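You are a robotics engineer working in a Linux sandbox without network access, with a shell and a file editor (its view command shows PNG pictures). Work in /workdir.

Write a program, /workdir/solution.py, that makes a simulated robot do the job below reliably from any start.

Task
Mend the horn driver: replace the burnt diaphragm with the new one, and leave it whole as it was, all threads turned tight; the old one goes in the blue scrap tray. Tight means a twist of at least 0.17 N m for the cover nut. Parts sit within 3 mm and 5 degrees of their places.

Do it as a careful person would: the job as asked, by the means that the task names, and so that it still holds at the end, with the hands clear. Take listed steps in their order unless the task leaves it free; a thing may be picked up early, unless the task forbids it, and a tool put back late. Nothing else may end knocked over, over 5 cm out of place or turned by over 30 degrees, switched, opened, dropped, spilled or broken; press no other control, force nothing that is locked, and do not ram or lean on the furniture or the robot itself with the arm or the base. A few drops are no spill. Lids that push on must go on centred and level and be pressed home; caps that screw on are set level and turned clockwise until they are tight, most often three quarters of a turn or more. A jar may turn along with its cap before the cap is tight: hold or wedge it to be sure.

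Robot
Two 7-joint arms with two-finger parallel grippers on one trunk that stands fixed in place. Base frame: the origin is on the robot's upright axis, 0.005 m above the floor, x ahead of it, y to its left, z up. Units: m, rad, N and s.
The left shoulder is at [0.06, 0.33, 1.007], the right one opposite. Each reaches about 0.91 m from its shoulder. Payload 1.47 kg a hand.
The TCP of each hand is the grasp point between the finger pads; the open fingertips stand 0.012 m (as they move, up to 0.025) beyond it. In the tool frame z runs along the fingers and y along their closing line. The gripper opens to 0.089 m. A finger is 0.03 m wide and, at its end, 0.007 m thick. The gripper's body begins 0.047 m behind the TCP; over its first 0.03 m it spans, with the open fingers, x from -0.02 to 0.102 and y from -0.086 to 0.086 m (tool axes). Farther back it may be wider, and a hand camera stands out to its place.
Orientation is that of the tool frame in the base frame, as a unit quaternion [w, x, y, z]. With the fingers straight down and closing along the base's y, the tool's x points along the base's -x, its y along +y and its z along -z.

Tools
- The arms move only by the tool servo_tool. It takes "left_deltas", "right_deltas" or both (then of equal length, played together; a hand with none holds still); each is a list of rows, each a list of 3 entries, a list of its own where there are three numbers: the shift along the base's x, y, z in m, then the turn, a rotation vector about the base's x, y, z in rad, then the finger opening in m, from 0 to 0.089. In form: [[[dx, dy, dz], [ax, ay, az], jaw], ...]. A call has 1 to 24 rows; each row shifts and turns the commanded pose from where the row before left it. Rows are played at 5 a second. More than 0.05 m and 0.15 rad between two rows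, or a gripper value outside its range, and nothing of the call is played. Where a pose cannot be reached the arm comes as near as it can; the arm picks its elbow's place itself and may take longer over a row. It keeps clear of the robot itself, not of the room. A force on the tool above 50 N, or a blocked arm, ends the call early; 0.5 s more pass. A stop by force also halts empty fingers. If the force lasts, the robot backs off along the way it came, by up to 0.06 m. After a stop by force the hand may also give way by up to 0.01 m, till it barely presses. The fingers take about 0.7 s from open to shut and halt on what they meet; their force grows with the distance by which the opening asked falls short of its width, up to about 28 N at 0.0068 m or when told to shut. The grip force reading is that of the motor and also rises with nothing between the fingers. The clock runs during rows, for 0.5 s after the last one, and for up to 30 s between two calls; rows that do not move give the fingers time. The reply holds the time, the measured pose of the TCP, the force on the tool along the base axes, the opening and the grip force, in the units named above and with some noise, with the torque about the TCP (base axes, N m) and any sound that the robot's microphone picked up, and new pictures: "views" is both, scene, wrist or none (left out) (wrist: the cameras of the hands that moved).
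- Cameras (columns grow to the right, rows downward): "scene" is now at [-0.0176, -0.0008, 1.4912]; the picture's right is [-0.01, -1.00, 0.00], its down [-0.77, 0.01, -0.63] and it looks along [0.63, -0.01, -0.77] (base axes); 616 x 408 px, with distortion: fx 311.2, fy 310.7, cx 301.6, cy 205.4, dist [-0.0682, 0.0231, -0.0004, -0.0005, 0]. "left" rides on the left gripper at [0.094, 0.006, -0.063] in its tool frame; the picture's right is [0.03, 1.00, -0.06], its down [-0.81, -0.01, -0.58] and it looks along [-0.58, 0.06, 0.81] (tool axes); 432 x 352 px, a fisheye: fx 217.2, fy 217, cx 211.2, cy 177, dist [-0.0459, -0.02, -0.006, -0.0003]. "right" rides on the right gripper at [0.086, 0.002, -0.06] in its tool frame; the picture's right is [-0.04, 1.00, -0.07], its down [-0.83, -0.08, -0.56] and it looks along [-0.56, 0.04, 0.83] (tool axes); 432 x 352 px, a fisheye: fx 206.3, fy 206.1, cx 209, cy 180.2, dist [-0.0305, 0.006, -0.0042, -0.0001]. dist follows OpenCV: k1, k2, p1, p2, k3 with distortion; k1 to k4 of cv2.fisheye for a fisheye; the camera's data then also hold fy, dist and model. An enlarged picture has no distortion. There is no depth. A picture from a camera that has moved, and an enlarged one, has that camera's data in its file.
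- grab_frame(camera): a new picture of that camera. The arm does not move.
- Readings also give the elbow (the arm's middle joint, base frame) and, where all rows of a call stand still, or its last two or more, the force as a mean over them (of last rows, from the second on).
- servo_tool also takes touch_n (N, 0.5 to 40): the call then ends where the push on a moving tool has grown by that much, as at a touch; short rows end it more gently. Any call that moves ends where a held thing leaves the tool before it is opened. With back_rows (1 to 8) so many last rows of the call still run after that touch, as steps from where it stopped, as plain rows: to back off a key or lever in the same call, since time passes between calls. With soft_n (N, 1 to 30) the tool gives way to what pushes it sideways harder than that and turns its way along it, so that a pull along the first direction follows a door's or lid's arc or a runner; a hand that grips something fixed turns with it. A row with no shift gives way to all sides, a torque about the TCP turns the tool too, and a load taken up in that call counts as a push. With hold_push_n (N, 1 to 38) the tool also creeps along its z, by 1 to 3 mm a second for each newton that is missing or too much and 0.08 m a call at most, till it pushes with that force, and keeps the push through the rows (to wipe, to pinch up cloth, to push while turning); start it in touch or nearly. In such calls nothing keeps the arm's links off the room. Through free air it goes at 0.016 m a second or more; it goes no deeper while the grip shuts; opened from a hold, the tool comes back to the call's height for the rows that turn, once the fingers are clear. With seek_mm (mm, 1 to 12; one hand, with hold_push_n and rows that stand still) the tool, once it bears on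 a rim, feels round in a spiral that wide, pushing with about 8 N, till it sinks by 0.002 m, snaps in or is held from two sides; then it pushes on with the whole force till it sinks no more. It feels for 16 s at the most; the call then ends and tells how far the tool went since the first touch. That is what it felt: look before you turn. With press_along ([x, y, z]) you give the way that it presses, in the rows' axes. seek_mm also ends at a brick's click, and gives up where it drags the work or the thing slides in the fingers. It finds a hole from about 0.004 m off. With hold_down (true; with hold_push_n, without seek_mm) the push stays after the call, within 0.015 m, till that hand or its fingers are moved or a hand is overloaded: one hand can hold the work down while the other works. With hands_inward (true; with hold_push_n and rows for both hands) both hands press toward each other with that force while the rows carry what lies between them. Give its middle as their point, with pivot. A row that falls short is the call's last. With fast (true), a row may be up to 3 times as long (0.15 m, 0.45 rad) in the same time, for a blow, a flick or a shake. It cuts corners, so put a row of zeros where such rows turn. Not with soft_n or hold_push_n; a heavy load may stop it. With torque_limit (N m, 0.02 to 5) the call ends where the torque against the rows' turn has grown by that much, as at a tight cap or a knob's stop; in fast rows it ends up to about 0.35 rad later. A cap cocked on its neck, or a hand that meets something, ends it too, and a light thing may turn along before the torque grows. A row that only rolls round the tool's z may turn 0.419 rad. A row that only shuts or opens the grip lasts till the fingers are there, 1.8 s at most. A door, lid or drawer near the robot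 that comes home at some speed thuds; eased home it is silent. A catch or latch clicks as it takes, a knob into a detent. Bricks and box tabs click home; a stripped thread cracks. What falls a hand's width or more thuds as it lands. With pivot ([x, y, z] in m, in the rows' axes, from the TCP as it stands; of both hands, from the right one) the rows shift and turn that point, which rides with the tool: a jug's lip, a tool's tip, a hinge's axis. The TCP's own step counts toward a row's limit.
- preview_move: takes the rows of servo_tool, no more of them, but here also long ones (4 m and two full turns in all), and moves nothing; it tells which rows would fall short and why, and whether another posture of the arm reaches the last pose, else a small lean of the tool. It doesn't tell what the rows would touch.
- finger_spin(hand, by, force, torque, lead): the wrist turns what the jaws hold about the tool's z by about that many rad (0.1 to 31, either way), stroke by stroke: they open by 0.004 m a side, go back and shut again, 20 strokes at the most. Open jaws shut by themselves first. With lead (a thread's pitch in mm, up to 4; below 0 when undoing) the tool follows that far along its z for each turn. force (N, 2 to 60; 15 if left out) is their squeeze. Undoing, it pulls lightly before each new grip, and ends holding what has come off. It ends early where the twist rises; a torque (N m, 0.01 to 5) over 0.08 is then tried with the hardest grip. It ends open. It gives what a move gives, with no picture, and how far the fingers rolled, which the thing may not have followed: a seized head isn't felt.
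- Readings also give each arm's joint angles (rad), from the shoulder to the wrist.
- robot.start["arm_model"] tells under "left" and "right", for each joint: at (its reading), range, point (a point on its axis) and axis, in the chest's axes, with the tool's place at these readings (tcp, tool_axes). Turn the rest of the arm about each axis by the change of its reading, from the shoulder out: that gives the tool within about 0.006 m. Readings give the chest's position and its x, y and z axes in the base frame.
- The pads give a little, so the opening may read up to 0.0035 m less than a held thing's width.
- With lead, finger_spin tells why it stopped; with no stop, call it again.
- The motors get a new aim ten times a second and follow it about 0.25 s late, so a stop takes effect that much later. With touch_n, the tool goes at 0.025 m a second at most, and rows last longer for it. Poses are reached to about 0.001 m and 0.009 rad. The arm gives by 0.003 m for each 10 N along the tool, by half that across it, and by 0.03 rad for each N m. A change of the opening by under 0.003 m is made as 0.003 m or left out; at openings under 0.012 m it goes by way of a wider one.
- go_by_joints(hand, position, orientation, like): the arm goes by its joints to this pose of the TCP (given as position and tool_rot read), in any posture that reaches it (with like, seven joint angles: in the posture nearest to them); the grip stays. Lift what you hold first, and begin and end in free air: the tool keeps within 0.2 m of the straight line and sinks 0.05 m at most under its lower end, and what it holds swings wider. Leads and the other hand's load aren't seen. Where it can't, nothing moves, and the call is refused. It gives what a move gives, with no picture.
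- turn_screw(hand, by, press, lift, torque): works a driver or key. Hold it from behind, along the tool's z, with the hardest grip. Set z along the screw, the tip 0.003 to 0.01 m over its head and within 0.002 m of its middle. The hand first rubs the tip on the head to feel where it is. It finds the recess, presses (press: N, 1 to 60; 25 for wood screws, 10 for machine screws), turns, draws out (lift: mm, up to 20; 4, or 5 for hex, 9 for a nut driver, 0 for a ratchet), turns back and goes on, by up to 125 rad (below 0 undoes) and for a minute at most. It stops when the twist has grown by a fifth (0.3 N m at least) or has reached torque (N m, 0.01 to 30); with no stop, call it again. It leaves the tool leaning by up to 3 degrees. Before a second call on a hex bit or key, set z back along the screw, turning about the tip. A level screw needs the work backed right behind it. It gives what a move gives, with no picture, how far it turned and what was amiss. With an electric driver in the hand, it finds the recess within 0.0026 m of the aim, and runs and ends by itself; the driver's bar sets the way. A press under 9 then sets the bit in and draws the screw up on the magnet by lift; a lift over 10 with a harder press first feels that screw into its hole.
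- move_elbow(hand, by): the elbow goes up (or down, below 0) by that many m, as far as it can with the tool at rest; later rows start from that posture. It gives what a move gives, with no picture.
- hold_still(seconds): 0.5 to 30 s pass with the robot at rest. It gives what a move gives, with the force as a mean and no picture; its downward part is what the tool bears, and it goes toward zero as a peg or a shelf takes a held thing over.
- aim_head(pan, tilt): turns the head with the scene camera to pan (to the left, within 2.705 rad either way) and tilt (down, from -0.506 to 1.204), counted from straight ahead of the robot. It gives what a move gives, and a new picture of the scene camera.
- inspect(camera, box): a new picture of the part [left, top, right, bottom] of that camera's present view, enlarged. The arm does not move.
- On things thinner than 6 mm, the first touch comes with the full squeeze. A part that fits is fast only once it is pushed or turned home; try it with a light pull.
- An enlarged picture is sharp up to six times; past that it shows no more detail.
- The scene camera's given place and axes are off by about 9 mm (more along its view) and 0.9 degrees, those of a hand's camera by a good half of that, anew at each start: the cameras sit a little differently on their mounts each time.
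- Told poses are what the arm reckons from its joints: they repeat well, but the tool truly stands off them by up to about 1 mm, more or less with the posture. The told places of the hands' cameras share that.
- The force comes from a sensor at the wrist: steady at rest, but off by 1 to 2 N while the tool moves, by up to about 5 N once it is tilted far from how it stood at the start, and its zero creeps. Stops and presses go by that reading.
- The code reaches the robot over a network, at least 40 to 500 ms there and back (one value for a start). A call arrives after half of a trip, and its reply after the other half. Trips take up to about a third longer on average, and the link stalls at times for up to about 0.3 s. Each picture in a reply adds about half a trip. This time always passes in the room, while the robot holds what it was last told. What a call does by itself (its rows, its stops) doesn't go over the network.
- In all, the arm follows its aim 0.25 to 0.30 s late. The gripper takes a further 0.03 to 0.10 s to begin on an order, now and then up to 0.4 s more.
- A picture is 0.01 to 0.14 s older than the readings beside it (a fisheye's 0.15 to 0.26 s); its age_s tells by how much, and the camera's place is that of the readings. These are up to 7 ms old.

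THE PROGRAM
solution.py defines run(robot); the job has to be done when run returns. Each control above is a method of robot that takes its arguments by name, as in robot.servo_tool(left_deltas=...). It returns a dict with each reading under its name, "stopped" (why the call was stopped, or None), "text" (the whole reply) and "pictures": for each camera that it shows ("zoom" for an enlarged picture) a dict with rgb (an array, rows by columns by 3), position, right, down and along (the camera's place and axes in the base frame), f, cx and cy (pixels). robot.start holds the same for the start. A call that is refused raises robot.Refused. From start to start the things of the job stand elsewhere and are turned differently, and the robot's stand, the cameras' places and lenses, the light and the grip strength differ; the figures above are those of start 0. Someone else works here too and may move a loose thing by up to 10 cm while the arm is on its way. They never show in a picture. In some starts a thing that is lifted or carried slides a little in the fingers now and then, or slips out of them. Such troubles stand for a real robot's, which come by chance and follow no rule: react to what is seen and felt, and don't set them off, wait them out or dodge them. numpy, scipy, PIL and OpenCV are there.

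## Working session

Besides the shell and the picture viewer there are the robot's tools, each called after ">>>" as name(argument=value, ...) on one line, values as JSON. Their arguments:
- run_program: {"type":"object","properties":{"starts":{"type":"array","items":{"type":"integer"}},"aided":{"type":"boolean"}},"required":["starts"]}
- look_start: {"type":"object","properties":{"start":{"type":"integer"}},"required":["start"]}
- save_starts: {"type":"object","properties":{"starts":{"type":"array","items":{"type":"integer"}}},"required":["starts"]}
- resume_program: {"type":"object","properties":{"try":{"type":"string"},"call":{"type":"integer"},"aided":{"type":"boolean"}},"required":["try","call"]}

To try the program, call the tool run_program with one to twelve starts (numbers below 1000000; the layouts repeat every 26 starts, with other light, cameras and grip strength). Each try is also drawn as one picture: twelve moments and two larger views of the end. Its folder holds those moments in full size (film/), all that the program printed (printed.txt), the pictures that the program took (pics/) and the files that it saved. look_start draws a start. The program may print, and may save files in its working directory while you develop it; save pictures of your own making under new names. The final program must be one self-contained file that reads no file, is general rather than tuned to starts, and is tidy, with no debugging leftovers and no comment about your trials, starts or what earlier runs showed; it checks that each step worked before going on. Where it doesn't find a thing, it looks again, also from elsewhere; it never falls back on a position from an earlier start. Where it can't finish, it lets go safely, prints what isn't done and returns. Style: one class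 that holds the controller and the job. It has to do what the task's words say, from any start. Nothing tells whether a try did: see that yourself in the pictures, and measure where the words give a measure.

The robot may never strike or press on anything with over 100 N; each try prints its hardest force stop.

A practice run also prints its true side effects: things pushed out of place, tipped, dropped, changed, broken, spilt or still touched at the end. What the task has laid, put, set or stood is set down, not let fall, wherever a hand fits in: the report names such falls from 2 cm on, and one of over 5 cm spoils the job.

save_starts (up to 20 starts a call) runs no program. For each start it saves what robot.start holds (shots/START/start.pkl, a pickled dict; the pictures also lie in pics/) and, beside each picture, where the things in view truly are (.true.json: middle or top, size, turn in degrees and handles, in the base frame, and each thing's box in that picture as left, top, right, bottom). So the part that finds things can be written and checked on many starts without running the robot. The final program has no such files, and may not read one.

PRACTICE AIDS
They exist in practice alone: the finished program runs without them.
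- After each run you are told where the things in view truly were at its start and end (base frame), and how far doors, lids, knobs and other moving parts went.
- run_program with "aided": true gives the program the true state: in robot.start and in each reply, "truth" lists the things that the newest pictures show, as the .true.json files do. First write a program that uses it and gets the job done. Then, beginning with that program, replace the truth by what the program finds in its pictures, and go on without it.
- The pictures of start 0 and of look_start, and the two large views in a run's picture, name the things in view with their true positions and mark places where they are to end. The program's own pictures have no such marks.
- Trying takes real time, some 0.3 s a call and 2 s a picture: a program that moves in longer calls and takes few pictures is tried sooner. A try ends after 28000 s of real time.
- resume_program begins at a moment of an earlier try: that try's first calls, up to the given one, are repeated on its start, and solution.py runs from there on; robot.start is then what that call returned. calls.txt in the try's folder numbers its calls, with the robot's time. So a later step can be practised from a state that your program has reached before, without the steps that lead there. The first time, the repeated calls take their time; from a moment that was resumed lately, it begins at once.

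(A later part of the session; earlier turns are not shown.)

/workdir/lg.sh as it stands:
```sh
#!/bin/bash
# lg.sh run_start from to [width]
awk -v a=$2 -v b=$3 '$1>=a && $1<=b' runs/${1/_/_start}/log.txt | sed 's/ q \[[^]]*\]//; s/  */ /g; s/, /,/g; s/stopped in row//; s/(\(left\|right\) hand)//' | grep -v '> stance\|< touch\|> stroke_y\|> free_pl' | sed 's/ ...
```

>>> run_program(starts=[13,14,15,16,17,18,19,20,21,22,23,24])

```text
start 13: the program ran to its end; ended at 1096 s after 491 calls; force stops 0; side effects: none; picture: runs/038_start13/film.png
truly, at the start (base frame, m): horn driver magnet middle [0.621, 0.188, 0.802], turned -77.0 degrees; new diaphragm middle [0.628, 0.0, 0.771], turned 158.0 degrees; throat cover middle [0.621, 0.188, 0.835], turned -77.0 degrees; cover nut middle [0.67, 0.199, 0.836], turned -77.0 degrees; cover nut middle [0.587, 0.225, 0.836], turned -77.0 degrees; cover nut middle [0.606, 0.14, 0.836], turned -77.0 degrees; blue scrap tray top [0.68, -0.163, 0.768], turned -96.0 degrees; blue scrap tray middle [0.68, -0.163, 0.775], turned -96.0 degrees; black capacitor middle [0.773, -0.147, 0.778], turned -133.0 degrees; spirit bottle cap middle [0.793, 0.433, 0.894], turned -126.0 degrees; insulating tape middle [0.8, 0.036, 0.773], turned -54.0 degrees; brown capacitor middle [0.827, -0.053, 0.781], turned -58.0 degrees
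truly, at the end (base frame, m): horn driver magnet middle [0.62, 0.189, 0.802], turned -77.0 degrees; new diaphragm middle [0.62, 0.188, 0.814], turned 22.0 degrees; throat cover middle [0.619, 0.189, 0.835], turned -77.0 degrees; cover nut middle [0.67, 0.2, 0.836], turned -14.0 degrees; cover nut middle [0.586, 0.226, 0.836], turned -51.0 degrees; cover nut middle [0.606, 0.14, 0.836], turned -61.0 degrees; burnt diaphragm middle [0.678, -0.162, 0.775], turned -40.0 degrees; blue scrap tray top [0.68, -0.163, 0.768], turned -96.0 degrees; black motorbike key middle [0.577, -0.792, 0.768], turned -157.0 degrees
truly, parts that move: supply volts knob turns from -135 (shut) to 135 (open) degrees: -135 at the start, -135 to -135 on the way, -135 at the end; supply power switch turns from -11 (shut) to 11 (open) degrees: -11 at the start, -11 to -11 on the way, -11 at the end
The horn driver is mended.

start 14: the program ran to its end; ended at 1132 s after 477 calls; force stops 0; side effects: none; picture: runs/038_start14/film.png
truly, at the start (base frame, m): horn driver magnet middle [0.735, 0.185, 0.79], turned -94.0 degrees; new diaphragm middle [0.747, -0.025, 0.758], turned -174.0 degrees; throat cover middle [0.734, 0.185, 0.824], turned -94.0 degrees; cover nut middle [0.787, 0.181, 0.826], turned 31.0 degrees; cover nut middle [0.712, 0.232, 0.825], turned -94.0 degrees; cover nut middle [0.705, 0.142, 0.827], turned -145.0 degrees; blue scrap tray top [0.686, -0.128, 0.755], turned -101.0 degrees; blue scrap tray middle [0.686, -0.128, 0.763], turned -101.0 degrees; spirit bottle cap middle [0.847, 0.442, 0.881], turned -152.0 degrees
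truly, at the end (base frame, m): horn driver magnet middle [0.733, 0.185, 0.79], turned -96.0 degrees; new diaphragm middle [0.733, 0.185, 0.803], turned -144.0 degrees; spacer ring middle [0.734, 0.185, 0.808], turned -97.0 degrees; throat cover middle [0.734, 0.185, 0.824], turned -96.0 degrees; cover nut middle [0.785, 0.18, 0.825], turned -81.0 degrees; cover nut middle [0.712, 0.233, 0.825], turned -47.0 degrees; cover nut middle [0.702, 0.143, 0.825], turned 153.0 degrees; burnt diaphragm middle [0.684, -0.126, 0.762], turned -131.0 degrees; blue scrap tray top [0.686, -0.128, 0.755], turned -101.0 degrees
truly, parts that move: supply power switch turns from -11 (shut) to 11 (open) degrees: -11 at the start, -11 to -11 on the way, -11 at the end; supply volts knob turns from -135 (shut) to 135 (open) degrees: -135 at the start, -135 to -135 on the way, -135 at the end
The horn driver is mended.

start 15: the program ran to its end; ended at 1228 s after 565 calls; force stops 0; side effects: none; picture: runs/038_start15/film.png
truly, at the start (base frame, m): horn driver magnet middle [0.627, 0.257, 0.798], turned -45.0 degrees; new diaphragm middle [0.792, 0.1, 0.767], turned 81.0 degrees; throat cover middle [0.626, 0.256, 0.832], turned -45.0 degrees; cover nut middle [0.663, 0.293, 0.835], turned -163.0 degrees; cover nut middle [0.577, 0.27, 0.833], turned -45.0 degrees; cover nut middle [0.64, 0.207, 0.834], turned 111.0 degrees; blue scrap tray top [0.738, -0.014, 0.764], turned -66.0 degrees; blue scrap tray middle [0.738, -0.014, 0.771], turned -66.0 degrees; steel dish middle [0.772, 0.462, 0.778], turned -73.0 degrees; spirit bottle cap middle [0.794, 0.584, 0.89], turned -46.0 degrees; green capacitor middle [0.821, 0.007, 0.77], turned -63.0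 degrees
truly, at the end (base frame, m): horn driver magnet middle [0.624, 0.257, 0.798], turned -46.0 degrees; new diaphragm middle [0.624, 0.256, 0.811], turned -94.0 degrees; spacer ring middle [0.624, 0.256, 0.816], turned 14.0 degrees; throat cover middle [0.624, 0.256, 0.832], turned -46.0 degrees; cover nut middle [0.661, 0.293, 0.833], turned -172.0 degrees; cover nut middle [0.574, 0.271, 0.833], turned -172.0 degrees; cover nut middle [0.636, 0.207, 0.833], turned 138.0 degrees; burnt diaphragm middle [0.738, -0.013, 0.771], turned -85.0 degrees; blue scrap tray top [0.737, -0.014, 0.764], turned -66.0 degrees
truly, parts that move: supply volts knob turns from -135 (shut) to 135 (open) degrees: -135 at the start, -135 to -135 on the way, -135 at the end; supply power switch turns from -11 (shut) to 11 (open) degrees: -11 at the start, -11 to -11 on the way, -11 at the end
fit the new diaphragm: stopped in row 5 (left hand): the force on the tool changed by as much as was asked; the commanded pose now lies on the row's line, as far along as the tool got
fit the cover: the cover does not go onto its seat
The horn driver is mended.

start 16: the program ran to its end; ended at 847 s after 404 calls; force stops 0; side effects: none; picture: runs/038_start16/film.png
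truly, at the start (base frame, m): horn driver magnet middle [0.647, -0.058, 0.797], turned -119.0 degrees; new diaphragm middle [0.535, -0.273, 0.765], turned -154.0 degrees; throat cover middle [0.647, -0.058, 0.83], turned -119.0 degrees; cover nut middle [0.692, -0.084, 0.832], turned -119.0 degrees; cover nut middle [0.646, -0.007, 0.832], turned 29.0 degrees; cover nut middle [0.602, -0.085, 0.832], turned -119.0 degrees; blue scrap tray top [0.59, -0.36, 0.762], turned -117.0 degrees; blue scrap tray middle [0.59, -0.36, 0.769], turned -117.0 degrees; brown capacitor middle [0.695, -0.356, 0.774], turned -58.0 degrees
truly, at the end (base frame, m): horn driver magnet middle [0.647, -0.058, 0.797], turned -119.0 degrees; new diaphragm middle [0.648, -0.058, 0.81], turned -164.0 degrees; throat cover middle [0.647, -0.058, 0.83], turned -119.0 degrees; cover nut middle [0.693, -0.083, 0.832], turned -49.0 degrees; cover nut middle [0.646, -0.007, 0.832], turned 126.0 degrees; cover nut middle [0.603, -0.085, 0.832], turned -48.0 degrees; burnt diaphragm middle [0.591, -0.359, 0.769], turned -102.0 degrees; blue scrap tray top [0.59, -0.36, 0.762], turned -117.0 degrees; blue scrap tray middle [0.59, -0.36, 0.769], turned -117.0 degrees; red iron switch middle [0.695, -0.626, 0.786], turned to -11.0 degrees (shut -11.0, open 11.0)
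truly, parts that move: red iron switch turns from -11 (shut) to 11 (open) degrees: -11 at the start, -11 to -11 on the way, -11 at the end; supply volts knob turns from -135 (shut) to 135 (open) degrees: -135 at the start, -135 to -135 on the way, -135 at the end; supply power switch turns from -11 (shut) to 11 (open) degrees: -11 at the start, -11 to -11 on the way, -11 at the end; test fan turns from 0 (shut) to 360 (open) degrees: -0 at the start, -0 to -0 on the way, -0 at the end
The horn driver is mended.

start 17: the program ran to its end; ended at 1007 s after 491 calls; force stops 0; side effects: none; picture: runs/038_start17/film.png
truly, at the start (base frame, m): horn driver magnet middle [0.641, 0.199, 0.794], turned -139.0 degrees; new diaphragm middle [0.671, -0.132, 0.762], turned -82.0 degrees; throat cover middle [0.641, 0.199, 0.828], turned -139.0 degrees; cover nut middle [0.676, 0.159, 0.83], turned 11.0 degrees; cover nut middle [0.658, 0.248, 0.829], turned -139.0 degrees; cover nut middle [0.59, 0.189, 0.83], turned -70.0 degrees; blue scrap tray top [0.697, 0.005, 0.759], turned 52.0 degrees; blue scrap tray middle [0.697, 0.005, 0.766], turned 52.0 degrees; black capacitor middle [0.777, -0.085, 0.768], turned -73.0 degrees
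truly, at the end (base frame, m): horn driver magnet middle [0.641, 0.199, 0.794], turned -140.0 degrees; new diaphragm middle [0.642, 0.199, 0.807], turned 179.0 degrees; spacer ring middle [0.642, 0.198, 0.812], turned -125.0 degrees; throat cover middle [0.641, 0.199, 0.828], turned -140.0 degrees; cover nut middle [0.674, 0.159, 0.829], turned -116.0 degrees; cover nut middle [0.659, 0.248, 0.829], turned 2.0 degrees; cover nut middle [0.589, 0.19, 0.829], turned -164.0 degrees; burnt diaphragm middle [0.699, 0.004, 0.766], turned -120.0 degrees; blue scrap tray top [0.697, 0.005, 0.759], turned 52.0 degrees
truly, parts that move: supply power switch turns from -11 (shut) to 11 (open) degrees: -11 at the start, -11 to -11 on the way, -11 at the end; supply volts knob turns from -135 (shut) to 135 (open) degrees: -135 at the start, -135 to -135 on the way, -135 at the end
The horn driver is mended.

start 18: the program ran to its end; ended at 1011 s after 450 calls; force stops 0; side effects: none; picture: runs/038_start18/film.png
truly, at the start (base frame, m): horn driver magnet middle [0.587, 0.313, 0.8], turned -105.0 degrees; new diaphragm middle [0.691, 0.119, 0.768], turned -159.0 degrees; throat cover middle [0.587, 0.313, 0.834], turned -105.0 degrees; cover nut middle [0.638, 0.299, 0.836], turned -159.0 degrees; cover nut middle [0.574, 0.364, 0.838], turned 9.0 degrees; cover nut middle [0.55, 0.276, 0.835], turned -105.0 degrees; blue scrap tray top [0.582, 0.024, 0.764], turned -73.0 degrees; blue scrap tray middle [0.582, 0.024, 0.77], turned -73.0 degrees; brown capacitor middle [0.74, 0.046, 0.776], turned -61.0 degrees; green capacitor middle [0.76, 0.006, 0.771], turned -36.0 degrees; spirit bottle cap middle [0.731, 0.557, 0.89], turned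 -60.0 degrees; black capacitor middle [0.788, 0.024, 0.772], turned -129.0 degrees; cleaning spirit bottle middle [0.731, 0.557, 0.827], turned -60.0 degrees; steel dish middle [0.696, 0.405, 0.777], turned -93.0 degrees; green nine-volt battery middle [0.844, -0.009, 0.785], turned -101.0 degrees; insulating tape middle [0.808, 0.196, 0.77], turned -87.0 degrees
truly, at the end (base frame, m): horn driver magnet middle [0.586, 0.312, 0.8], turned -106.0 degrees; new diaphragm middle [0.586, 0.313, 0.813], turned -147.0 degrees; spacer ring middle [0.586, 0.313, 0.818], turned -106.0 degrees; throat cover middle [0.586, 0.312, 0.834], turned -105.0 degrees; cover nut middle [0.637, 0.298, 0.835], turned -98.0 degrees; cover nut middle [0.573, 0.363, 0.835], turned 83.0 degrees; cover nut middle [0.549, 0.275, 0.835], turned 152.0 degrees; burnt diaphragm middle [0.584, 0.024, 0.771], turned -74.0 degrees; blue scrap tray top [0.582, 0.024, 0.764], turned -73.0 degrees; spirit bottle cap middle [0.731, 0.557, 0.89], turned -60.0 degrees
truly, parts that move: supply volts knob turns from -135 (shut) to 135 (open) degrees: -135 at the start, -135 to -135 on the way, -135 at the end; supply power switch turns from -11 (shut) to 11 (open) degrees: -11 at the start, -11 to -11 on the way, -11 at the end
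The horn driver is mended.

start 19: the program ran to its end; ended at 1078 s after 472 calls; force stops 0; side effects: none; picture: runs/038_start19/film.png
truly, at the start (base frame, m): horn driver magnet middle [0.696, 0.201, 0.807], turned -116.0 degrees; new diaphragm middle [0.782, 0.022, 0.776], turned 62.0 degrees; throat cover middle [0.695, 0.201, 0.84], turned -116.0 degrees; cover nut middle [0.741, 0.179, 0.842], turned -146.0 degrees; cover nut middle [0.692, 0.252, 0.843], turned 85.0 degrees; cover nut middle [0.653, 0.173, 0.842], turned -116.0 degrees; blue scrap tray top [0.703, -0.099, 0.773], turned -80.0 degrees; spirit bottle cap middle [0.856, 0.456, 0.899], turned -133.0 degrees; steel dish middle [0.814, 0.337, 0.788], turned -110.0 degrees; cleaning spirit bottle middle [0.856, 0.456, 0.836], turned -133.0 degrees; blue scrap tray middle [0.703, -0.099, 0.781], turned -80.0 degrees
truly, at the end (base frame, m): horn driver magnet middle [0.695, 0.201, 0.807], turned -118.0 degrees; new diaphragm middle [0.695, 0.201, 0.82], turned 38.0 degrees; spacer ring middle [0.696, 0.201, 0.825], turned -118.0 degrees; throat cover middle [0.695, 0.201, 0.84], turned -118.0 degrees; cover nut middle [0.74, 0.177, 0.842], turned 129.0 degrees; cover nut middle [0.693, 0.252, 0.842], turned -27.0 degrees; cover nut middle [0.652, 0.174, 0.842], turned -98.0 degrees; burnt diaphragm middle [0.703, -0.099, 0.78], turned -110.0 degrees; blue scrap tray top [0.703, -0.099, 0.773], turned -80.0 degrees
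truly, parts that move: supply volts knob turns from -135 (shut) to 135 (open) degrees: -135 at the start, -135 to -135 on the way, -135 at the end; supply power switch turns from -11 (shut) to 11 (open) degrees: -11 at the start, -11 to -11 on the way, -11 at the end
The horn driver is mended.

start 20: the program ran to its end; ended at 1241 s after 533 calls; force stops 0; side effects: none; picture: runs/038_start20/film.png
truly, at the start (base frame, m): horn driver magnet middle [0.637, 0.334, 0.796], turned -51.0 degrees; new diaphragm middle [0.575, 0.132, 0.764], turned 150.0 degrees; throat cover middle [0.636, 0.334, 0.831], turned -51.0 degrees; cover nut middle [0.678, 0.368, 0.832], turned -51.0 degrees; cover nut middle [0.587, 0.353, 0.832], turned 71.0 degrees; cover nut middle [0.645, 0.282, 0.834], turned 157.0 degrees; blue scrap tray top [0.709, 0.083, 0.761], turned 109.0 degrees; black capacitor middle [0.725, -0.017, 0.769], turned -104.0 degrees; blue scrap tray middle [0.709, 0.083, 0.768], turned 109.0 degrees
truly, at the end (base frame, m): horn driver magnet middle [0.636, 0.335, 0.796], turned -51.0 degrees; new diaphragm middle [0.636, 0.336, 0.809], turned -154.0 degrees; spacer ring middle [0.637, 0.335, 0.814], turned -45.0 degrees; throat cover middle [0.636, 0.336, 0.831], turned -51.0 degrees; cover nut middle [0.677, 0.368, 0.832], turned 159.0 degrees; cover nut middle [0.587, 0.354, 0.832], turned 155.0 degrees; cover nut middle [0.644, 0.282, 0.832], turned -72.0 degrees; burnt diaphragm middle [0.71, 0.084, 0.768], turned 153.0 degrees; blue scrap tray top [0.709, 0.083, 0.761], turned 109.0 degrees; black motorbike key middle [0.601, -0.696, 0.76], turned -153.0 degrees
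truly, parts that move: supply volts knob turns from -135 (shut) to 135 (open) degrees: -135 at the start, -135 to -135 on the way, -135 at the end; supply power switch turns from -11 (shut) to 11 (open) degrees: -11 at the start, -11 to -11 on the way, -11 at the end; test fan turns from 0 (shut) to 360 (open) degrees: -0 at the start, -0 to -0 on the way, -0 at the end
tighten nut 2: the nut 2 slipped out of the fingers
The horn driver is mended.

start 21: the program ran to its end; ended at 1036 s after 361 calls; force stops 0; side effects: none; picture: runs/038_start21/film.png
truly, at the start (base frame, m): horn driver magnet middle [0.663, 0.026, 0.791], turned -95.0 degrees; new diaphragm middle [0.554, -0.104, 0.76], turned -155.0 degrees; throat cover middle [0.663, 0.026, 0.825], turned -95.0 degrees; cover nut middle [0.714, 0.021, 0.828], turned 94.0 degrees; cover nut middle [0.642, 0.073, 0.828], turned -147.0 degrees; cover nut middle [0.633, -0.016, 0.826], turned -95.0 degrees; blue scrap tray top [0.646, -0.208, 0.758], turned -101.0 degrees; blue scrap tray middle [0.646, -0.208, 0.765], turned -101.0 degrees; green capacitor middle [0.734, -0.157, 0.764], turned -109.0 degrees
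truly, at the end (base frame, m): horn driver magnet middle [0.621, 0.048, 0.791], turned -81.0 degrees; new diaphragm middle [0.554, -0.104, 0.76], turned -155.0 degrees; throat cover middle [0.62, 0.048, 0.825], turned -80.0 degrees; cover nut middle [0.646, 0.167, 0.761], turned -69.0 degrees; cover nut middle [0.588, 0.087, 0.831], turned -142.0 degrees; cover nut middle [0.602, 0.0, 0.826], turned -80.0 degrees; burnt diaphragm middle [0.621, 0.048, 0.804], turned -80.0 degrees; blue scrap tray top [0.646, -0.208, 0.758], turned -101.0 degrees; black motorbike key middle [0.505, -0.83, 0.757], turned -162.0 degrees
truly, parts that move: supply volts knob turns from -135 (shut) to 135 (open) degrees: -135 at the start, -135 to -135 on the way, -135 at the end; supply power switch turns from -11 (shut) to 11 (open) degrees: -11 at the start, -11 to -11 on the way, -11 at the end; red iron switch turns from -11 (shut) to 11 (open) degrees: -11 at the start, -11 to -11 on the way, -11 at the end
take off nut 2: the nut 2 slipped out of the fingers
take off nut 2: the nut 2 does not come free
take off nut 2: the nut 2 does not come free
take off nut 2: the nut 2 does not come free
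take off nut 2: the nut 2 does not come free
take off nut 2: the nut 2 does not come free
take off nut 2: the nut 2 was not found
take off nut 2: the nut 2 was not found
Not done: take off nut 2, take off nut 3, take off cover, take off spacer ring, scrap the burnt diaphragm, fit the new diaphragm, fit the spacer ring, fit the cover, tighten nut 1, tighten nut 2, tighten nut 3, put the driver back in its place, see that the burnt diaphragm is still in the tray

start 22: the program ran to its end; ended at 1767 s after 675 calls; force stops 0; side effects: none; picture: runs/038_start22/film.png
truly, at the start (base frame, m): horn driver magnet middle [0.69, 0.232, 0.796], turned -120.0 degrees; new diaphragm middle [0.776, 0.089, 0.764], turned 106.0 degrees; throat cover middle [0.69, 0.232, 0.83], turned -120.0 degrees; cover nut middle [0.735, 0.206, 0.832], turned -99.0 degrees; cover nut middle [0.69, 0.285, 0.831], turned 32.0 degrees; cover nut middle [0.644, 0.206, 0.831], turned -120.0 degrees; blue scrap tray top [0.721, -0.031, 0.761], turned 80.0 degrees; blue scrap tray middle [0.721, -0.031, 0.768], turned 80.0 degrees; green capacitor middle [0.834, -0.036, 0.766], turned -86.0 degrees
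truly, at the end (base frame, m): horn driver magnet middle [0.69, 0.232, 0.796], turned -120.0 degrees; new diaphragm middle [0.691, 0.232, 0.809], turned -133.0 degrees; spacer ring middle [0.691, 0.232, 0.813], turned -26.0 degrees; throat cover middle [0.691, 0.233, 0.83], turned -120.0 degrees; cover nut middle [0.735, 0.206, 0.831], turned 50.0 degrees; cover nut middle [0.69, 0.285, 0.831], turned 145.0 degrees; cover nut middle [0.727, 0.102, 0.767], turned 38.0 degrees; burnt diaphragm middle [0.724, -0.03, 0.768], turned -106.0 degrees; blue scrap tray top [0.723, -0.031, 0.761], turned 82.0 degrees
truly, parts that move: supply volts knob turns from -135 (shut) to 135 (open) degrees: -135 at the start, -135 to -135 on the way, -135 at the end; supply power switch turns from -11 (shut) to 11 (open) degrees: -11 at the start, -11 to -11 on the way, -11 at the end; red iron switch turns from -11 (shut) to 11 (open) degrees: -11 at the start, -11 to -11 on the way, -11 at the end
take off nut 3: the nut 3 slipped out of the fingers
fit the new diaphragm: stopped in row 7 (left hand): the force on the tool changed by as much as was asked; the commanded pose now lies on the row's line, as far along as the tool got
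fit the new diaphragm: the fingers missed the new diaphragm
fit the new diaphragm: stopped in row 3 (left hand): the held thing left the tool; the commanded pose is now the measured one
fit the new diaphragm: the fingers missed the new diaphragm
fit the new diaphragm: the fingers missed the new diaphragm
fit the spacer ring: the spacer ring is not where it was
tighten nut 3: the nut 3 is not where it was
tighten nut 3: stopped in row 10 (left hand): the force on the tool changed by as much as was asked; the commanded pose now lies on the row's line, as far along as the tool got
tighten nut 3: stopped in row 10 (left hand): the force on the tool changed by as much as was asked; the commanded pose now lies on the row's line, as far along as the tool got
tighten nut 3: stopped in row 10 (left hand): the force on the tool changed by as much as was asked; the commanded pose now lies on the row's line, as far along as the tool got
tighten nut 3: stopped in row 10 (left hand): the force on the tool changed by as much as was asked; the commanded pose now lies on the row's line, as far along as the tool got
tighten nut 3: stopped in row 10 (left hand): the force on the tool changed by as much as was asked; the commanded pose now lies on the row's line, as far along as the tool got
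tighten nut 3: stopped in row 9 (left hand): the force on the tool changed by as much as was asked; the commanded pose now lies on the row's line, as far along as the tool got
tighten nut 3: stopped in row 10 (left hand): the force on the tool changed by as much as was asked; the commanded pose now lies on the row's line, as far along as the tool got
Not done: tighten nut 3, put the driver back in its place, see that the burnt diaphragm is still in the tray

start 23: the program ran to its end; ended at 1359 s after 547 calls; force stops 0; side effects: none; picture: runs/038_start23/film.png
truly, at the start (base frame, m): horn driver magnet middle [0.655, -0.006, 0.792], turned -110.0 degrees; new diaphragm middle [0.543, -0.189, 0.76], turned -35.0 degrees; throat cover middle [0.655, -0.006, 0.826], turned -110.0 degrees; cover nut middle [0.705, -0.024, 0.829], turned 169.0 degrees; cover nut middle [0.646, 0.046, 0.828], turned -176.0 degrees; cover nut middle [0.615, -0.04, 0.829], turned 40.0 degrees; blue scrap tray top [0.66, -0.187, 0.756], turned 84.0 degrees; blue scrap tray middle [0.66, -0.187, 0.763], turned 84.0 degrees; green capacitor middle [0.725, -0.279, 0.763], turned -64.0 degrees
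truly, at the end (base frame, m): horn driver magnet middle [0.656, -0.004, 0.792], turned -113.0 degrees; new diaphragm middle [0.656, -0.004, 0.804], turned -70.0 degrees; throat cover middle [0.656, -0.004, 0.826], turned -113.0 degrees; cover nut middle [0.704, -0.025, 0.827], turned 116.0 degrees; cover nut middle [0.649, 0.048, 0.827], turned -159.0 degrees; cover nut middle [0.614, -0.036, 0.827], turned 135.0 degrees; burnt diaphragm middle [0.661, -0.185, 0.764], turned -96.0 degrees; blue scrap tray top [0.66, -0.187, 0.756], turned 84.0 degrees
truly, parts that move: supply volts knob turns from -135 (shut) to 135 (open) degrees: -135 at the start, -135 to -135 on the way, -135 at the end; supply power switch turns from -11 (shut) to 11 (open) degrees: -11 at the start, -11 to -11 on the way, -11 at the end; red iron switch turns from -11 (shut) to 11 (open) degrees: -11 at the start, -11 to -11 on the way, -11 at the end
take off cover: the cover slipped out of the fingers
tighten nut 1: the nut 1 slipped out of the fingers
The horn driver is mended.

start 24: the program ran to its end; ended at 976 s after 455 calls; force stops 0; side effects: none; picture: runs/038_start24/film.png
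truly, at the start (base frame, m): horn driver magnet middle [0.652, 0.375, 0.792], turned -57.0 degrees; new diaphragm middle [0.799, 0.108, 0.761], turned 156.0 degrees; throat cover middle [0.652, 0.374, 0.826], turned -57.0 degrees; cover nut middle [0.696, 0.403, 0.828], turned -102.0 degrees; cover nut middle [0.606, 0.399, 0.828], turned -57.0 degrees; cover nut middle [0.655, 0.322, 0.828], turned -57.0 degrees; blue scrap tray top [0.649, 0.134, 0.757], turned 60.0 degrees; blue scrap tray middle [0.649, 0.134, 0.764], turned 60.0 degrees
truly, at the end (base frame, m): horn driver magnet middle [0.652, 0.375, 0.792], turned -58.0 degrees; new diaphragm middle [0.653, 0.375, 0.805], turned -168.0 degrees; spacer ring middle [0.653, 0.376, 0.81], turned -58.0 degrees; throat cover middle [0.653, 0.375, 0.826], turned -58.0 degrees; cover nut middle [0.696, 0.403, 0.828], turned -55.0 degrees; cover nut middle [0.606, 0.399, 0.828], turned 11.0 degrees; cover nut middle [0.654, 0.323, 0.828], turned -82.0 degrees; burnt diaphragm middle [0.651, 0.134, 0.764], turned -119.0 degrees; blue scrap tray top [0.649, 0.134, 0.757], turned 60.0 degrees
truly, parts that move: supply volts knob turns from -135 (shut) to 135 (open) degrees: -135 at the start, -135 to -135 on the way, -135 at the end; supply power switch turns from -11 (shut) to 11 (open) degrees: -11 at the start, -11 to -11 on the way, -11 at the end; test fan turns from 0 (shut) to 360 (open) degrees: -0 at the start, -0 to -0 on the way, -0 at the end
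The horn driver is mended.
```

View /workdir/runs/038_start21/film.png

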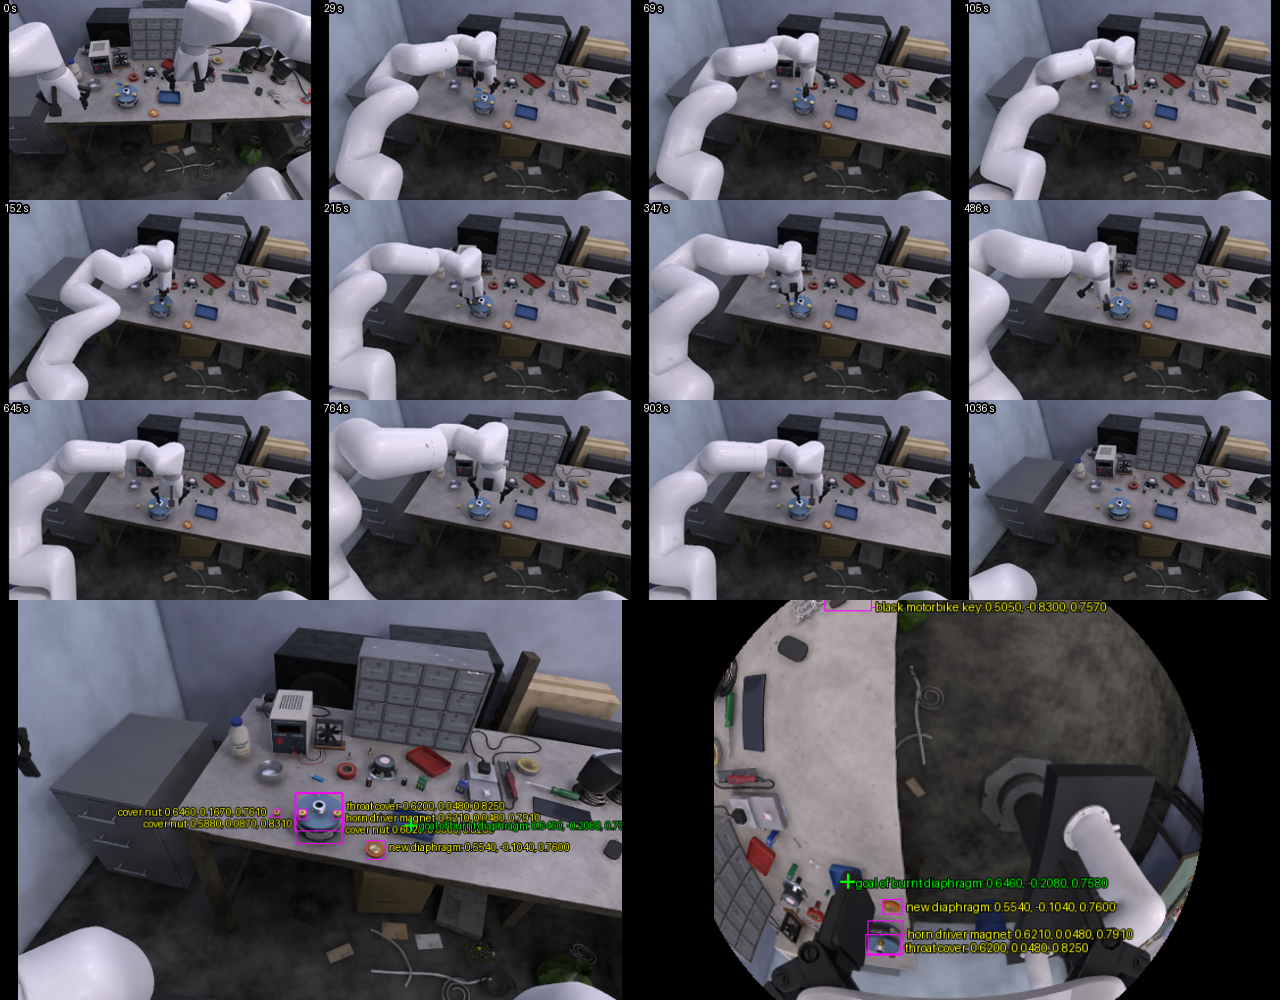

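```bash
cd /workdir; ls runs/038_start21 runs/038_start21/pics | head -20; ls runs/038_start21/pics/*.png | wc -l; sed -n 100,112p runs/038_start21/calls.txt | cut -c1-220; cmp core.py solution.py
```

```text
runs/038_start21:
calls.txt
film
film.png
pics
printed.txt
solution.py

runs/038_start21/pics:
000_left.json
000_left.png
000_right.json
000_right.png
000_scene.json
000_scene.png
004_scene.json
004_scene.png
006_scene.json
006_scene.png
007_zoom.json
115
100 227.9 s servo_tool
101 229.1 s servo_tool
102 233.6 s servo_tool
103 237.8 s servo_tool
104 239.0 s servo_tool
105 240.4 s servo_tool
106 241.9 s servo_tool
107 243.5 s servo_tool
108 244.5 s servo_tool
109 246.0 s servo_tool
110 251.0 s servo_tool
111 251.1 s inspect
112 262.6 s servo_tool
```

```bash
cd /workdir && cat core.py dev.py > solution.py
```

```text
(no output)
```

>>> run_program(starts=[21,22,15], aided=true)

```text
start 21: the program ran to its end; ended at 1092 s after 533 calls; force stops 0; side effects: none; picture: runs/039_start21/film.png
truly, at the start (base frame, m): horn driver magnet middle [0.663, 0.026, 0.791], turned -95.0 degrees; new diaphragm middle [0.554, -0.104, 0.76], turned -155.0 degrees; throat cover middle [0.663, 0.026, 0.825], turned -95.0 degrees; cover nut middle [0.714, 0.021, 0.828], turned 94.0 degrees; cover nut middle [0.642, 0.073, 0.828], turned -147.0 degrees; cover nut middle [0.633, -0.016, 0.826], turned -95.0 degrees; blue scrap tray top [0.646, -0.208, 0.758], turned -101.0 degrees; blue scrap tray middle [0.646, -0.208, 0.765], turned -101.0 degrees; green capacitor middle [0.734, -0.157, 0.764], turned -109.0 degrees
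truly, at the end (base frame, m): horn driver magnet middle [0.664, 0.025, 0.791], turned -95.0 degrees; new diaphragm middle [0.664, 0.025, 0.804], turned 50.0 degrees; throat cover middle [0.663, 0.026, 0.825], turned -96.0 degrees; cover nut middle [0.715, 0.021, 0.826], turned 78.0 degrees; cover nut middle [0.643, 0.072, 0.826], turned -78.0 degrees; cover nut middle [0.635, -0.016, 0.826], turned 136.0 degrees; burnt diaphragm middle [0.643, -0.207, 0.765], turned 86.0 degrees; blue scrap tray top [0.646, -0.208, 0.758], turned -101.0 degrees; black motorbike key middle [0.505, -0.83, 0.757], turned -162.0 degrees
truly, parts that move: supply volts knob turns from -135 (shut) to 135 (open) degrees: -135 at the start, -135 to -135 on the way, -135 at the end; supply power switch turns from -11 (shut) to 11 (open) degrees: -11 at the start, -11 to -11 on the way, -11 at the end
The horn driver is mended.

start 22: the program ran to its end; ended at 1089 s after 446 calls; force stops 0; side effects: none; picture: runs/039_start22/film.png
truly, at the start (base frame, m): horn driver magnet middle [0.69, 0.232, 0.796], turned -120.0 degrees; new diaphragm middle [0.776, 0.089, 0.764], turned 106.0 degrees; throat cover middle [0.69, 0.232, 0.83], turned -120.0 degrees; cover nut middle [0.735, 0.206, 0.832], turned -99.0 degrees; cover nut middle [0.69, 0.285, 0.831], turned 32.0 degrees; cover nut middle [0.644, 0.206, 0.831], turned -120.0 degrees; blue scrap tray top [0.721, -0.031, 0.761], turned 80.0 degrees; blue scrap tray middle [0.721, -0.031, 0.768], turned 80.0 degrees; green capacitor middle [0.834, -0.036, 0.766], turned -86.0 degrees
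truly, at the end (base frame, m): horn driver magnet middle [0.689, 0.233, 0.796], turned -120.0 degrees; new diaphragm middle [0.69, 0.233, 0.809], turned 119.0 degrees; spacer ring middle [0.69, 0.233, 0.813], turned -120.0 degrees; throat cover middle [0.69, 0.233, 0.83], turned -120.0 degrees; cover nut middle [0.734, 0.207, 0.831], turned 20.0 degrees; cover nut middle [0.69, 0.285, 0.831], turned -161.0 degrees; cover nut middle [0.644, 0.207, 0.831], turned -1.0 degrees; burnt diaphragm middle [0.721, -0.029, 0.768], turned -100.0 degrees; blue scrap tray top [0.721, -0.031, 0.761], turned 80.0 degrees
truly, parts that move: supply volts knob turns from -135 (shut) to 135 (open) degrees: -135 at the start, -135 to -135 on the way, -135 at the end; supply power switch turns from -11 (shut) to 11 (open) degrees: -11 at the start, -11 to -11 on the way, -11 at the end
The horn driver is mended.

start 15: the program ran to its end; ended at 2567 s after 968 calls; force stops 0; side effects: none; picture: runs/039_start15/film.png
truly, at the start (base frame, m): horn driver magnet middle [0.627, 0.257, 0.798], turned -45.0 degrees; new diaphragm middle [0.792, 0.1, 0.767], turned 81.0 degrees; throat cover middle [0.626, 0.256, 0.832], turned -45.0 degrees; cover nut middle [0.663, 0.293, 0.835], turned -163.0 degrees; cover nut middle [0.577, 0.27, 0.833], turned -45.0 degrees; cover nut middle [0.64, 0.207, 0.834], turned 111.0 degrees; blue scrap tray top [0.738, -0.014, 0.764], turned -66.0 degrees; blue scrap tray middle [0.738, -0.014, 0.771], turned -66.0 degrees; steel dish middle [0.772, 0.462, 0.778], turned -73.0 degrees; spirit bottle cap middle [0.794, 0.584, 0.89], turned -46.0 degrees; green capacitor middle [0.821, 0.007, 0.77], turned -63.0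 degrees
truly, at the end (base frame, m): horn driver magnet middle [0.627, 0.257, 0.798], turned -45.0 degrees; new diaphragm middle [0.626, 0.257, 0.811], turned -116.0 degrees; spacer ring middle [0.626, 0.257, 0.816], turned 9.0 degrees; throat cover middle [0.626, 0.257, 0.832], turned -44.0 degrees; cover nut middle [0.665, 0.409, 0.77], turned 144.0 degrees; cover nut middle [0.726, 0.384, 0.768], turned 146.0 degrees; cover nut middle [0.634, 0.361, 0.768], turned -71.0 degrees; burnt diaphragm middle [0.736, -0.013, 0.771], turned -102.0 degrees; blue scrap tray top [0.736, -0.013, 0.764], turned -67.0 degrees
truly, parts that move: supply volts knob turns from -135 (shut) to 135 (open) degrees: -135 at the start, -135 to -135 on the way, -135 at the end; supply power switch turns from -11 (shut) to 11 (open) degrees: -11 at the start, -11 to -11 on the way, -11 at the end
196 478.3 pick ("stopped in row 5 (left hand): the force on the tool changed by as much as
317 702.9 lower_onto_seat ('the nut 1 slipped out of the fingers')
329 739.7 pick ("stopped in row 9 (left hand): the force on the tool changed by as much as
615 1560.7 put_down ('the nut 1 slipped out of the fingers')
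Not done: tighten nut 1, tighten nut 2, tighten nut 3, put the driver back in its place, see that the burnt diaphragm is
```

```bash
cd /workdir && ./lg.sh 039_15 186 200 150 | grep -v "^ *\[" | cut -c1-140 | tail -12; echo ....; ./lg.sh 039_15 315 420 170 | grep "fit#\|SETB\|< free\|pick\|< stance\|touch_n': [34]\|sight_held" | grep -v "check_driver\|search" | cut -c1-150 | head -60; tail -12 runs/039_start15/log.txt | cut -c1-100 | grep -v " \. "
```

```text
 192 472.8 . l 3 {} [0.697,0.0274,0.8055] F [-0.3,-0.2,-0.1] w 0.0633 0.0 
 193 474.1 . l 3 {} [0.6997,0.0308,0.8043] F [-0.1,0.4,-0.2] w 0.0633 0.0 
 194 475.3 . l 3 {} [0.7028,0.0338,0.8052] F [-0.1,0.2,0.0] w 0.0633 0.1 
 195 476.6 . l 3 {} [0.7062,0.0371,0.8049] F [0.1,0.0,0.0] w 0.0633 0.1 
 196 478.3 . l 8 {'touch_n': 6} [0.707,0.0381,0.8015] F [-0.1,0.5,1.6] w 0.0633 0.6  5 : the force on the tool changed by as much
 196 478.3 SETBACK pick RuntimeError(" 5 : the force on the tool changed by as much as was asked; the commanded pose now lies on the row's l
 196 478.3 > make_safe
 197 479.6 . l 2 {} [0.707,0.0382,0.8003] F [0.6,-0.1,-0.1] w 0.072 0.0 
 198 481.2 . l 4 {} [0.7064,0.0374,0.8308] F [0.5,0.1,-0.2] w 0.072 0.1 
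 198 481.2 > search new diaphragm
 199 482.7 . l 2 {} [0.7042,0.038,0.8763] F [0.4,0.4,0.0] w 0.072 0.1 
 200 487.8 . l 22 {} [0.6261,0.0751,0.9769] F [0.4,0.1,0.4] w 0.0888 0.0 
....
 317 702.9 SETBACK lower_onto_seat RuntimeError('the nut 1 slipped out of the fingers')
 325 722.6 fit#73 examine nut 1 (0,1,2,4,5) [ 0.6832 0.3869 0.7703 -3.1406 -0.3844 1.5379] score 0.58 err [-7.8 -2.1 14.3] tilt 90
 325 722.6 < stance ((0.07692162768447784),(0.5067531063310424),(0.5))
 325 722.6 < stance ((4.146410452645154),(0.7685524941301914),(1.0))
 325 722.6 > pick left nut 1
 325 722.6 < stance ((0.07692162768447784),(0.5067531063310424),(0.5))
 329 739.7 SETBACK pick RuntimeError(" 9 : the force on the tool changed by as much as was asked; the commanded pose now lies on the row's line,as far
 338 760.2 fit#75 examine nut 1 (0,1,2,4,5) [ 0.6829 0.3871 0.7696 -3.1406 -0.3582 1.5324] score 0.57 err [-8.1 -1.9 13.6] tilt 90
 338 760.2 < stance ((0.08839987912069565),(-0.29399500667251616),(0.65))
 338 760.2 < stance ((4.155044658937944),(0.7532025445240811),(1.0))
 338 760.2 > pick left nut 1
 338 760.2 < stance ((0.08839987912069565),(-0.29399500667251616),(0.65))
 348 785.8 < free_place [0.675 0.39 0.76 ]
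 348 785.8 < stance ((0.15187810140420804),(0.2319569546342315),(0.3))
 348 785.8 < stance ((0.06778569798345468),(0.7555557302325304),(0.4))
 348 785.8 < stance ((0.0800420516015886),(1.2791545058308291),(0.5))
 348 785.8 < stance ((0.09025970293830753),(-0.29164182096406693),(0.6))
 348 785.8 < stance ((0.8128753380081577),(0.7532025445240812),(0.65))
 351 793.9 . l 1 {'touch_n': 4.0} [0.6739,0.3951,0.8032] F [0.9,0.7,-0.2] w 0.0223 27.8 
 352 798.0 . l 20 {'touch_n': 3.0} [0.6732,0.3959,0.7907] F [0.7,0.4,1.0] w 0.0223 27.6  17 : the force on the tool changed by as muc
 361 819.2 fit#77 examine nut 1 (0,1,2,4,5) [ 0.6744 0.3898 0.7701 -2.0871 -1.503 0.4443] score 0.60 err [-1.6 -7.2 14.1] tilt 90
 361 819.2 < stance ((0.06927684658342985),(1.5451762886455254),(0.35))
 361 819.2 < stance ((4.018835896975315),(0.7597781252480771),(1.0))
 361 819.2 > pick left nut 1
 361 819.2 < stance ((0.06927684658342985),(1.5451762886455254),(0.35))
 367 840.3 < free_place [0.675 0.39 0.76 ]
 367 840.3 < stance ((0.08038788016040933),(1.276927117261962),(0.5))
 367 840.3 < stance ((0.18176886317457822),(1.80052589286026),(0.45))
 367 840.3 < stance ((0.04610431574395357),(-0.8174679851312332),(1.0))
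 367 840.3 < stance ((0.049770505415915434),(-2.388264311926129),(0.0))
 367 840.3 < stance ((0.06667141186728294),(1.2769271172619627),(0.5))
 367 840.3 < stance ((0.2073838897634648),(1.800525892860261),(0.4))
 367 840.3 < stance ((0.27036307997526904),(-0.8174679851312334),(-0.35))
 367 840.3 < stance ((0.09053953890223139),(-0.29386920953293416),(0.6))
 367 840.3 < stance ((0.15214342304133413),(0.22972956606536385),(0.3))
 367 840.3 < stance ((0.06806100467565361),(0.7533283416636642),(0.4))
 367 840.3 < stance ((0.6069523705401031),(-2.120015140542566),(0.35))
 371 853.3 . l 2 {'touch_n': 4.0} [0.6666,0.3828,0.802] F [-0.1,0.2,-0.6] w 0.0196 27.9 
 372 857.2 . l 20 {'touch_n': 3.0} [0.6671,0.3819,0.7901] F [-0.6,0.3,0.0] w 0.0196 27.8  16 : the force on the tool changed by as muc
 381 880.2 fit#79 examine nut 1 (0,1,2,4,5) [ 0.6727 0.3913 0.7701 0.5328 1.3573 -0.8104] score 0.48 err [ 4.7 6.3 14.1] tilt 90
 381 880.2 < stance ((0.05416662384424721),(-2.3708308732620824),(0.0))
 381 880.2 < stance ((3.186210574128193),(1.0325611681268607),(1.0))
 381 880.2 > pick left nut 1
 381 880.2 < stance ((0.05416662384424721),(-2.3708308732620824),(0.0))
 388 904.9 < free_place [0.675 0.395 0.76 ]
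 388 904.9 < stance ((0.05784500280647934),(-2.1177707095658547),(0.15))
 388 904.9 < stance ((0.06768898624512855),(1.5474207196222365),(0.5))
 388 904.9 < stance ((0.19203519275118322),(-1.0705731583692573),(-0.35))
 388 904.9 < stance ((0.0923745459748575),(-0.5469743827709588),(0.8))
 388 904.9 < stance ((0.1762651960761023),(-0.023375607172660212),(0.35))
 388 904.9 < stance ((0.07856124879737948),(0.5002231684256386),(0.45))
 388 904.9 < stance ((0.07178183603581896),(1.0238219440239373),(0.45))
 388 904.9 < stance ((0.07299461381764334),(1.5474207196222363),(0.45))
 388 904.9 < stance ((0.2921788904713323),(2.0710194952205363),(-0.35))
 388 904.9 < stance ((0.046000360957920344),(-0.5469743827709581),(1.0))
 388 904.9 < stance ((0.5845148087974154),(-2.3708308732620824),(0.0))
 391 908.3 . l 1 {'touch_n': 4.0} [0.67,0.3862,0.7992] F [-0.2,0.0,-0.8] w 0.0196 28.1 
 392 912.1 . l 19 {'touch_n': 3.0} [0.6704,0.3862,0.788] F [0.3,0.0,-0.4] w 0.0196 27.9  16 : the force on the tool changed by as muc
 401 935.8 fit#81 examine nut 1 (0,1,2,4,5) [ 0.6779 0.3935 0.7706 0.5328 1.0904 -1.1452] score 0.53 err [ 5.9 5.5 14.6] tilt 90
 401 935.8 < stance ((0.05017771653664667),(-2.380714795846495),(0.0))
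tighten nut 1: the nut 1 does not lie flat
 963 2557.3  ===== let go
 963 2557.3  > make_safe
 965 2560.1  ===== clear the hands
 968 2566.7  ===== clear the hands
Not done: tighten nut 1, tighten nut 2, tighten nut 3, put the driver back in its place, see that th
```

```bash
cd /workdir && awk '$1>=181 && $1<=196' runs/039_start15/log.txt | grep -v "> stance\|^ *\[\|^  *namesp" | sed 's/  */ /g; s/, /,/g; s/ M \[[^]]*\]//' | cut -c1-260; grep "spot_tray name" runs/039_start15/log.txt | tail -1 | cut -c1-200
```

```text
 181 457.0 . l 18 {'touch_n': 2.5} [0.7323,-0.0116,0.7901] F [0.5,0.5,0.0] w 0.0513 26.9 q [0.482,1.079,0.021,0.965,-0.145,0.867,0.464] stopped in row 16 (left hand): the force on the tool changed by as muc
 181 457.0 < touch_down -0.0029955458949620928
 182 458.3 . l 2 {} [0.7325,-0.012,0.7915] F [0.1,0.5,0.2] w 0.06 0.0 q [0.482,1.077,0.021,0.965,-0.145,0.869,0.464] 
 183 459.8 . l 4 {} [0.7329,-0.0125,0.8217] F [0.4,0.3,0.2] w 0.06 0.1 q [0.482,1.038,0.023,0.946,-0.141,0.927,0.457] 
 184 459.8 fit#42 sight burnt diaphragm (0,1) [ 0.7369 -0.0134 0.764 -0.1041 0. 0. ] score 0.58 err [ 0.9 -0.4 0. ] tilt 0
 185 461.2 . l 2 {} [0.7323,-0.0119,0.9009] F [0.2,0.0,-0.6] w 0.06 0.0 q [0.483,0.977,0.028,0.831,-0.131,1.103,0.435] 
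 186 463.0 . l 6 {} [0.6832,0.0149,0.9014] F [0.5,0.0,-0.3] w 0.06 0.0 q [0.414,0.97,0.129,0.773,-0.106,1.4,0.04] 
 187 463.0 > spot_tray [ 0.7385 -0.0129 0.76 ] 0.22
 187 463.0 < spot_tray namespace(pose=array([ 0.7373,-0.0124,0.76 ,0.4182,0. ,0. ]),size=array([0.0867,0.1157]))
 187 463.0 ===== fit the new diaphragm
 187 463.0 < stance ((0.8464688048886027),(-2.82414971627667),(-0.3))
 187 463.0 < stance ((3.411760488320149),(0.7882270214843871),(0.4))
 187 463.0 > pick left new diaphragm
 187 463.0 < stance ((0.8464688048886027),(-2.82414971627667),(-0.3))
 188 465.0 . l 21 {} [0.6922,0.0252,0.9009] F [0.4,-0.3,0.0] w 0.0633 0.0 q [0.428,1.201,0.14,0.347,-0.138,1.623,-0.237] 
 189 469.9 . l 5 {'touch_n': 6} [0.6956,0.0233,0.805] F [-0.1,0.2,0.1] w 0.0633 0.0 q [0.421,1.133,0.077,0.747,-0.079,1.293,-0.236] 
 190 469.9 fit#43 sight new diaphragm (0,1) [0.7907 0.0996 0.76 0. 0. 0. ] score 0.55 err [-1.3 -0.4 0. ] tilt 0
 191 471.5 . l 3 {} [0.6938,0.0252,0.805] F [0.4,0.0,0.0] w 0.0633 0.1 q [0.419,1.107,0.077,0.794,-0.079,1.272,-0.234] 
 192 472.8 . l 3 {} [0.697,0.0274,0.8055] F [-0.3,-0.2,-0.1] w 0.0633 0.0 q [0.415,1.122,0.077,0.764,-0.079,1.286,-0.239] 
 193 474.1 . l 3 {} [0.6997,0.0308,0.8043] F [-0.1,0.4,-0.2] w 0.0633 0.0 q [0.41,1.136,0.075,0.742,-0.079,1.295,-0.246] 
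 194 475.3 . l 3 {} [0.7028,0.0338,0.8052] F [-0.1,0.2,0.0] w 0.0633 0.1 q [0.405,1.15,0.075,0.716,-0.079,1.307,-0.253] 
 195 476.6 . l 3 {} [0.7062,0.0371,0.8049] F [0.1,0.0,0.0] w 0.0633 0.1 q [0.401,1.169,0.073,0.681,-0.079,1.323,-0.26] 
 196 478.3 . l 8 {'touch_n': 6} [0.707,0.0381,0.8015] F [-0.1,0.5,1.6] w 0.0633 0.6 q [0.4,1.178,0.075,0.675,-0.077,1.321,-0.264] stopped in row 5 (left hand): the force on the tool changed by as much
 196 478.3 SETBACK pick RuntimeError("stopped in row 5 (left hand): the force on the tool changed by as much as was asked; the commanded pose now lies on the row's line,as far along as the tool got")
 196 478.3 > make_safe
 187  463.0   < spot_tray namespace(pose=array([ 0.7373, -0.0124,  0.76  ,  0.4182,  0.    ,  0.    ]), size=array([0.0867, 0.1157]))
```

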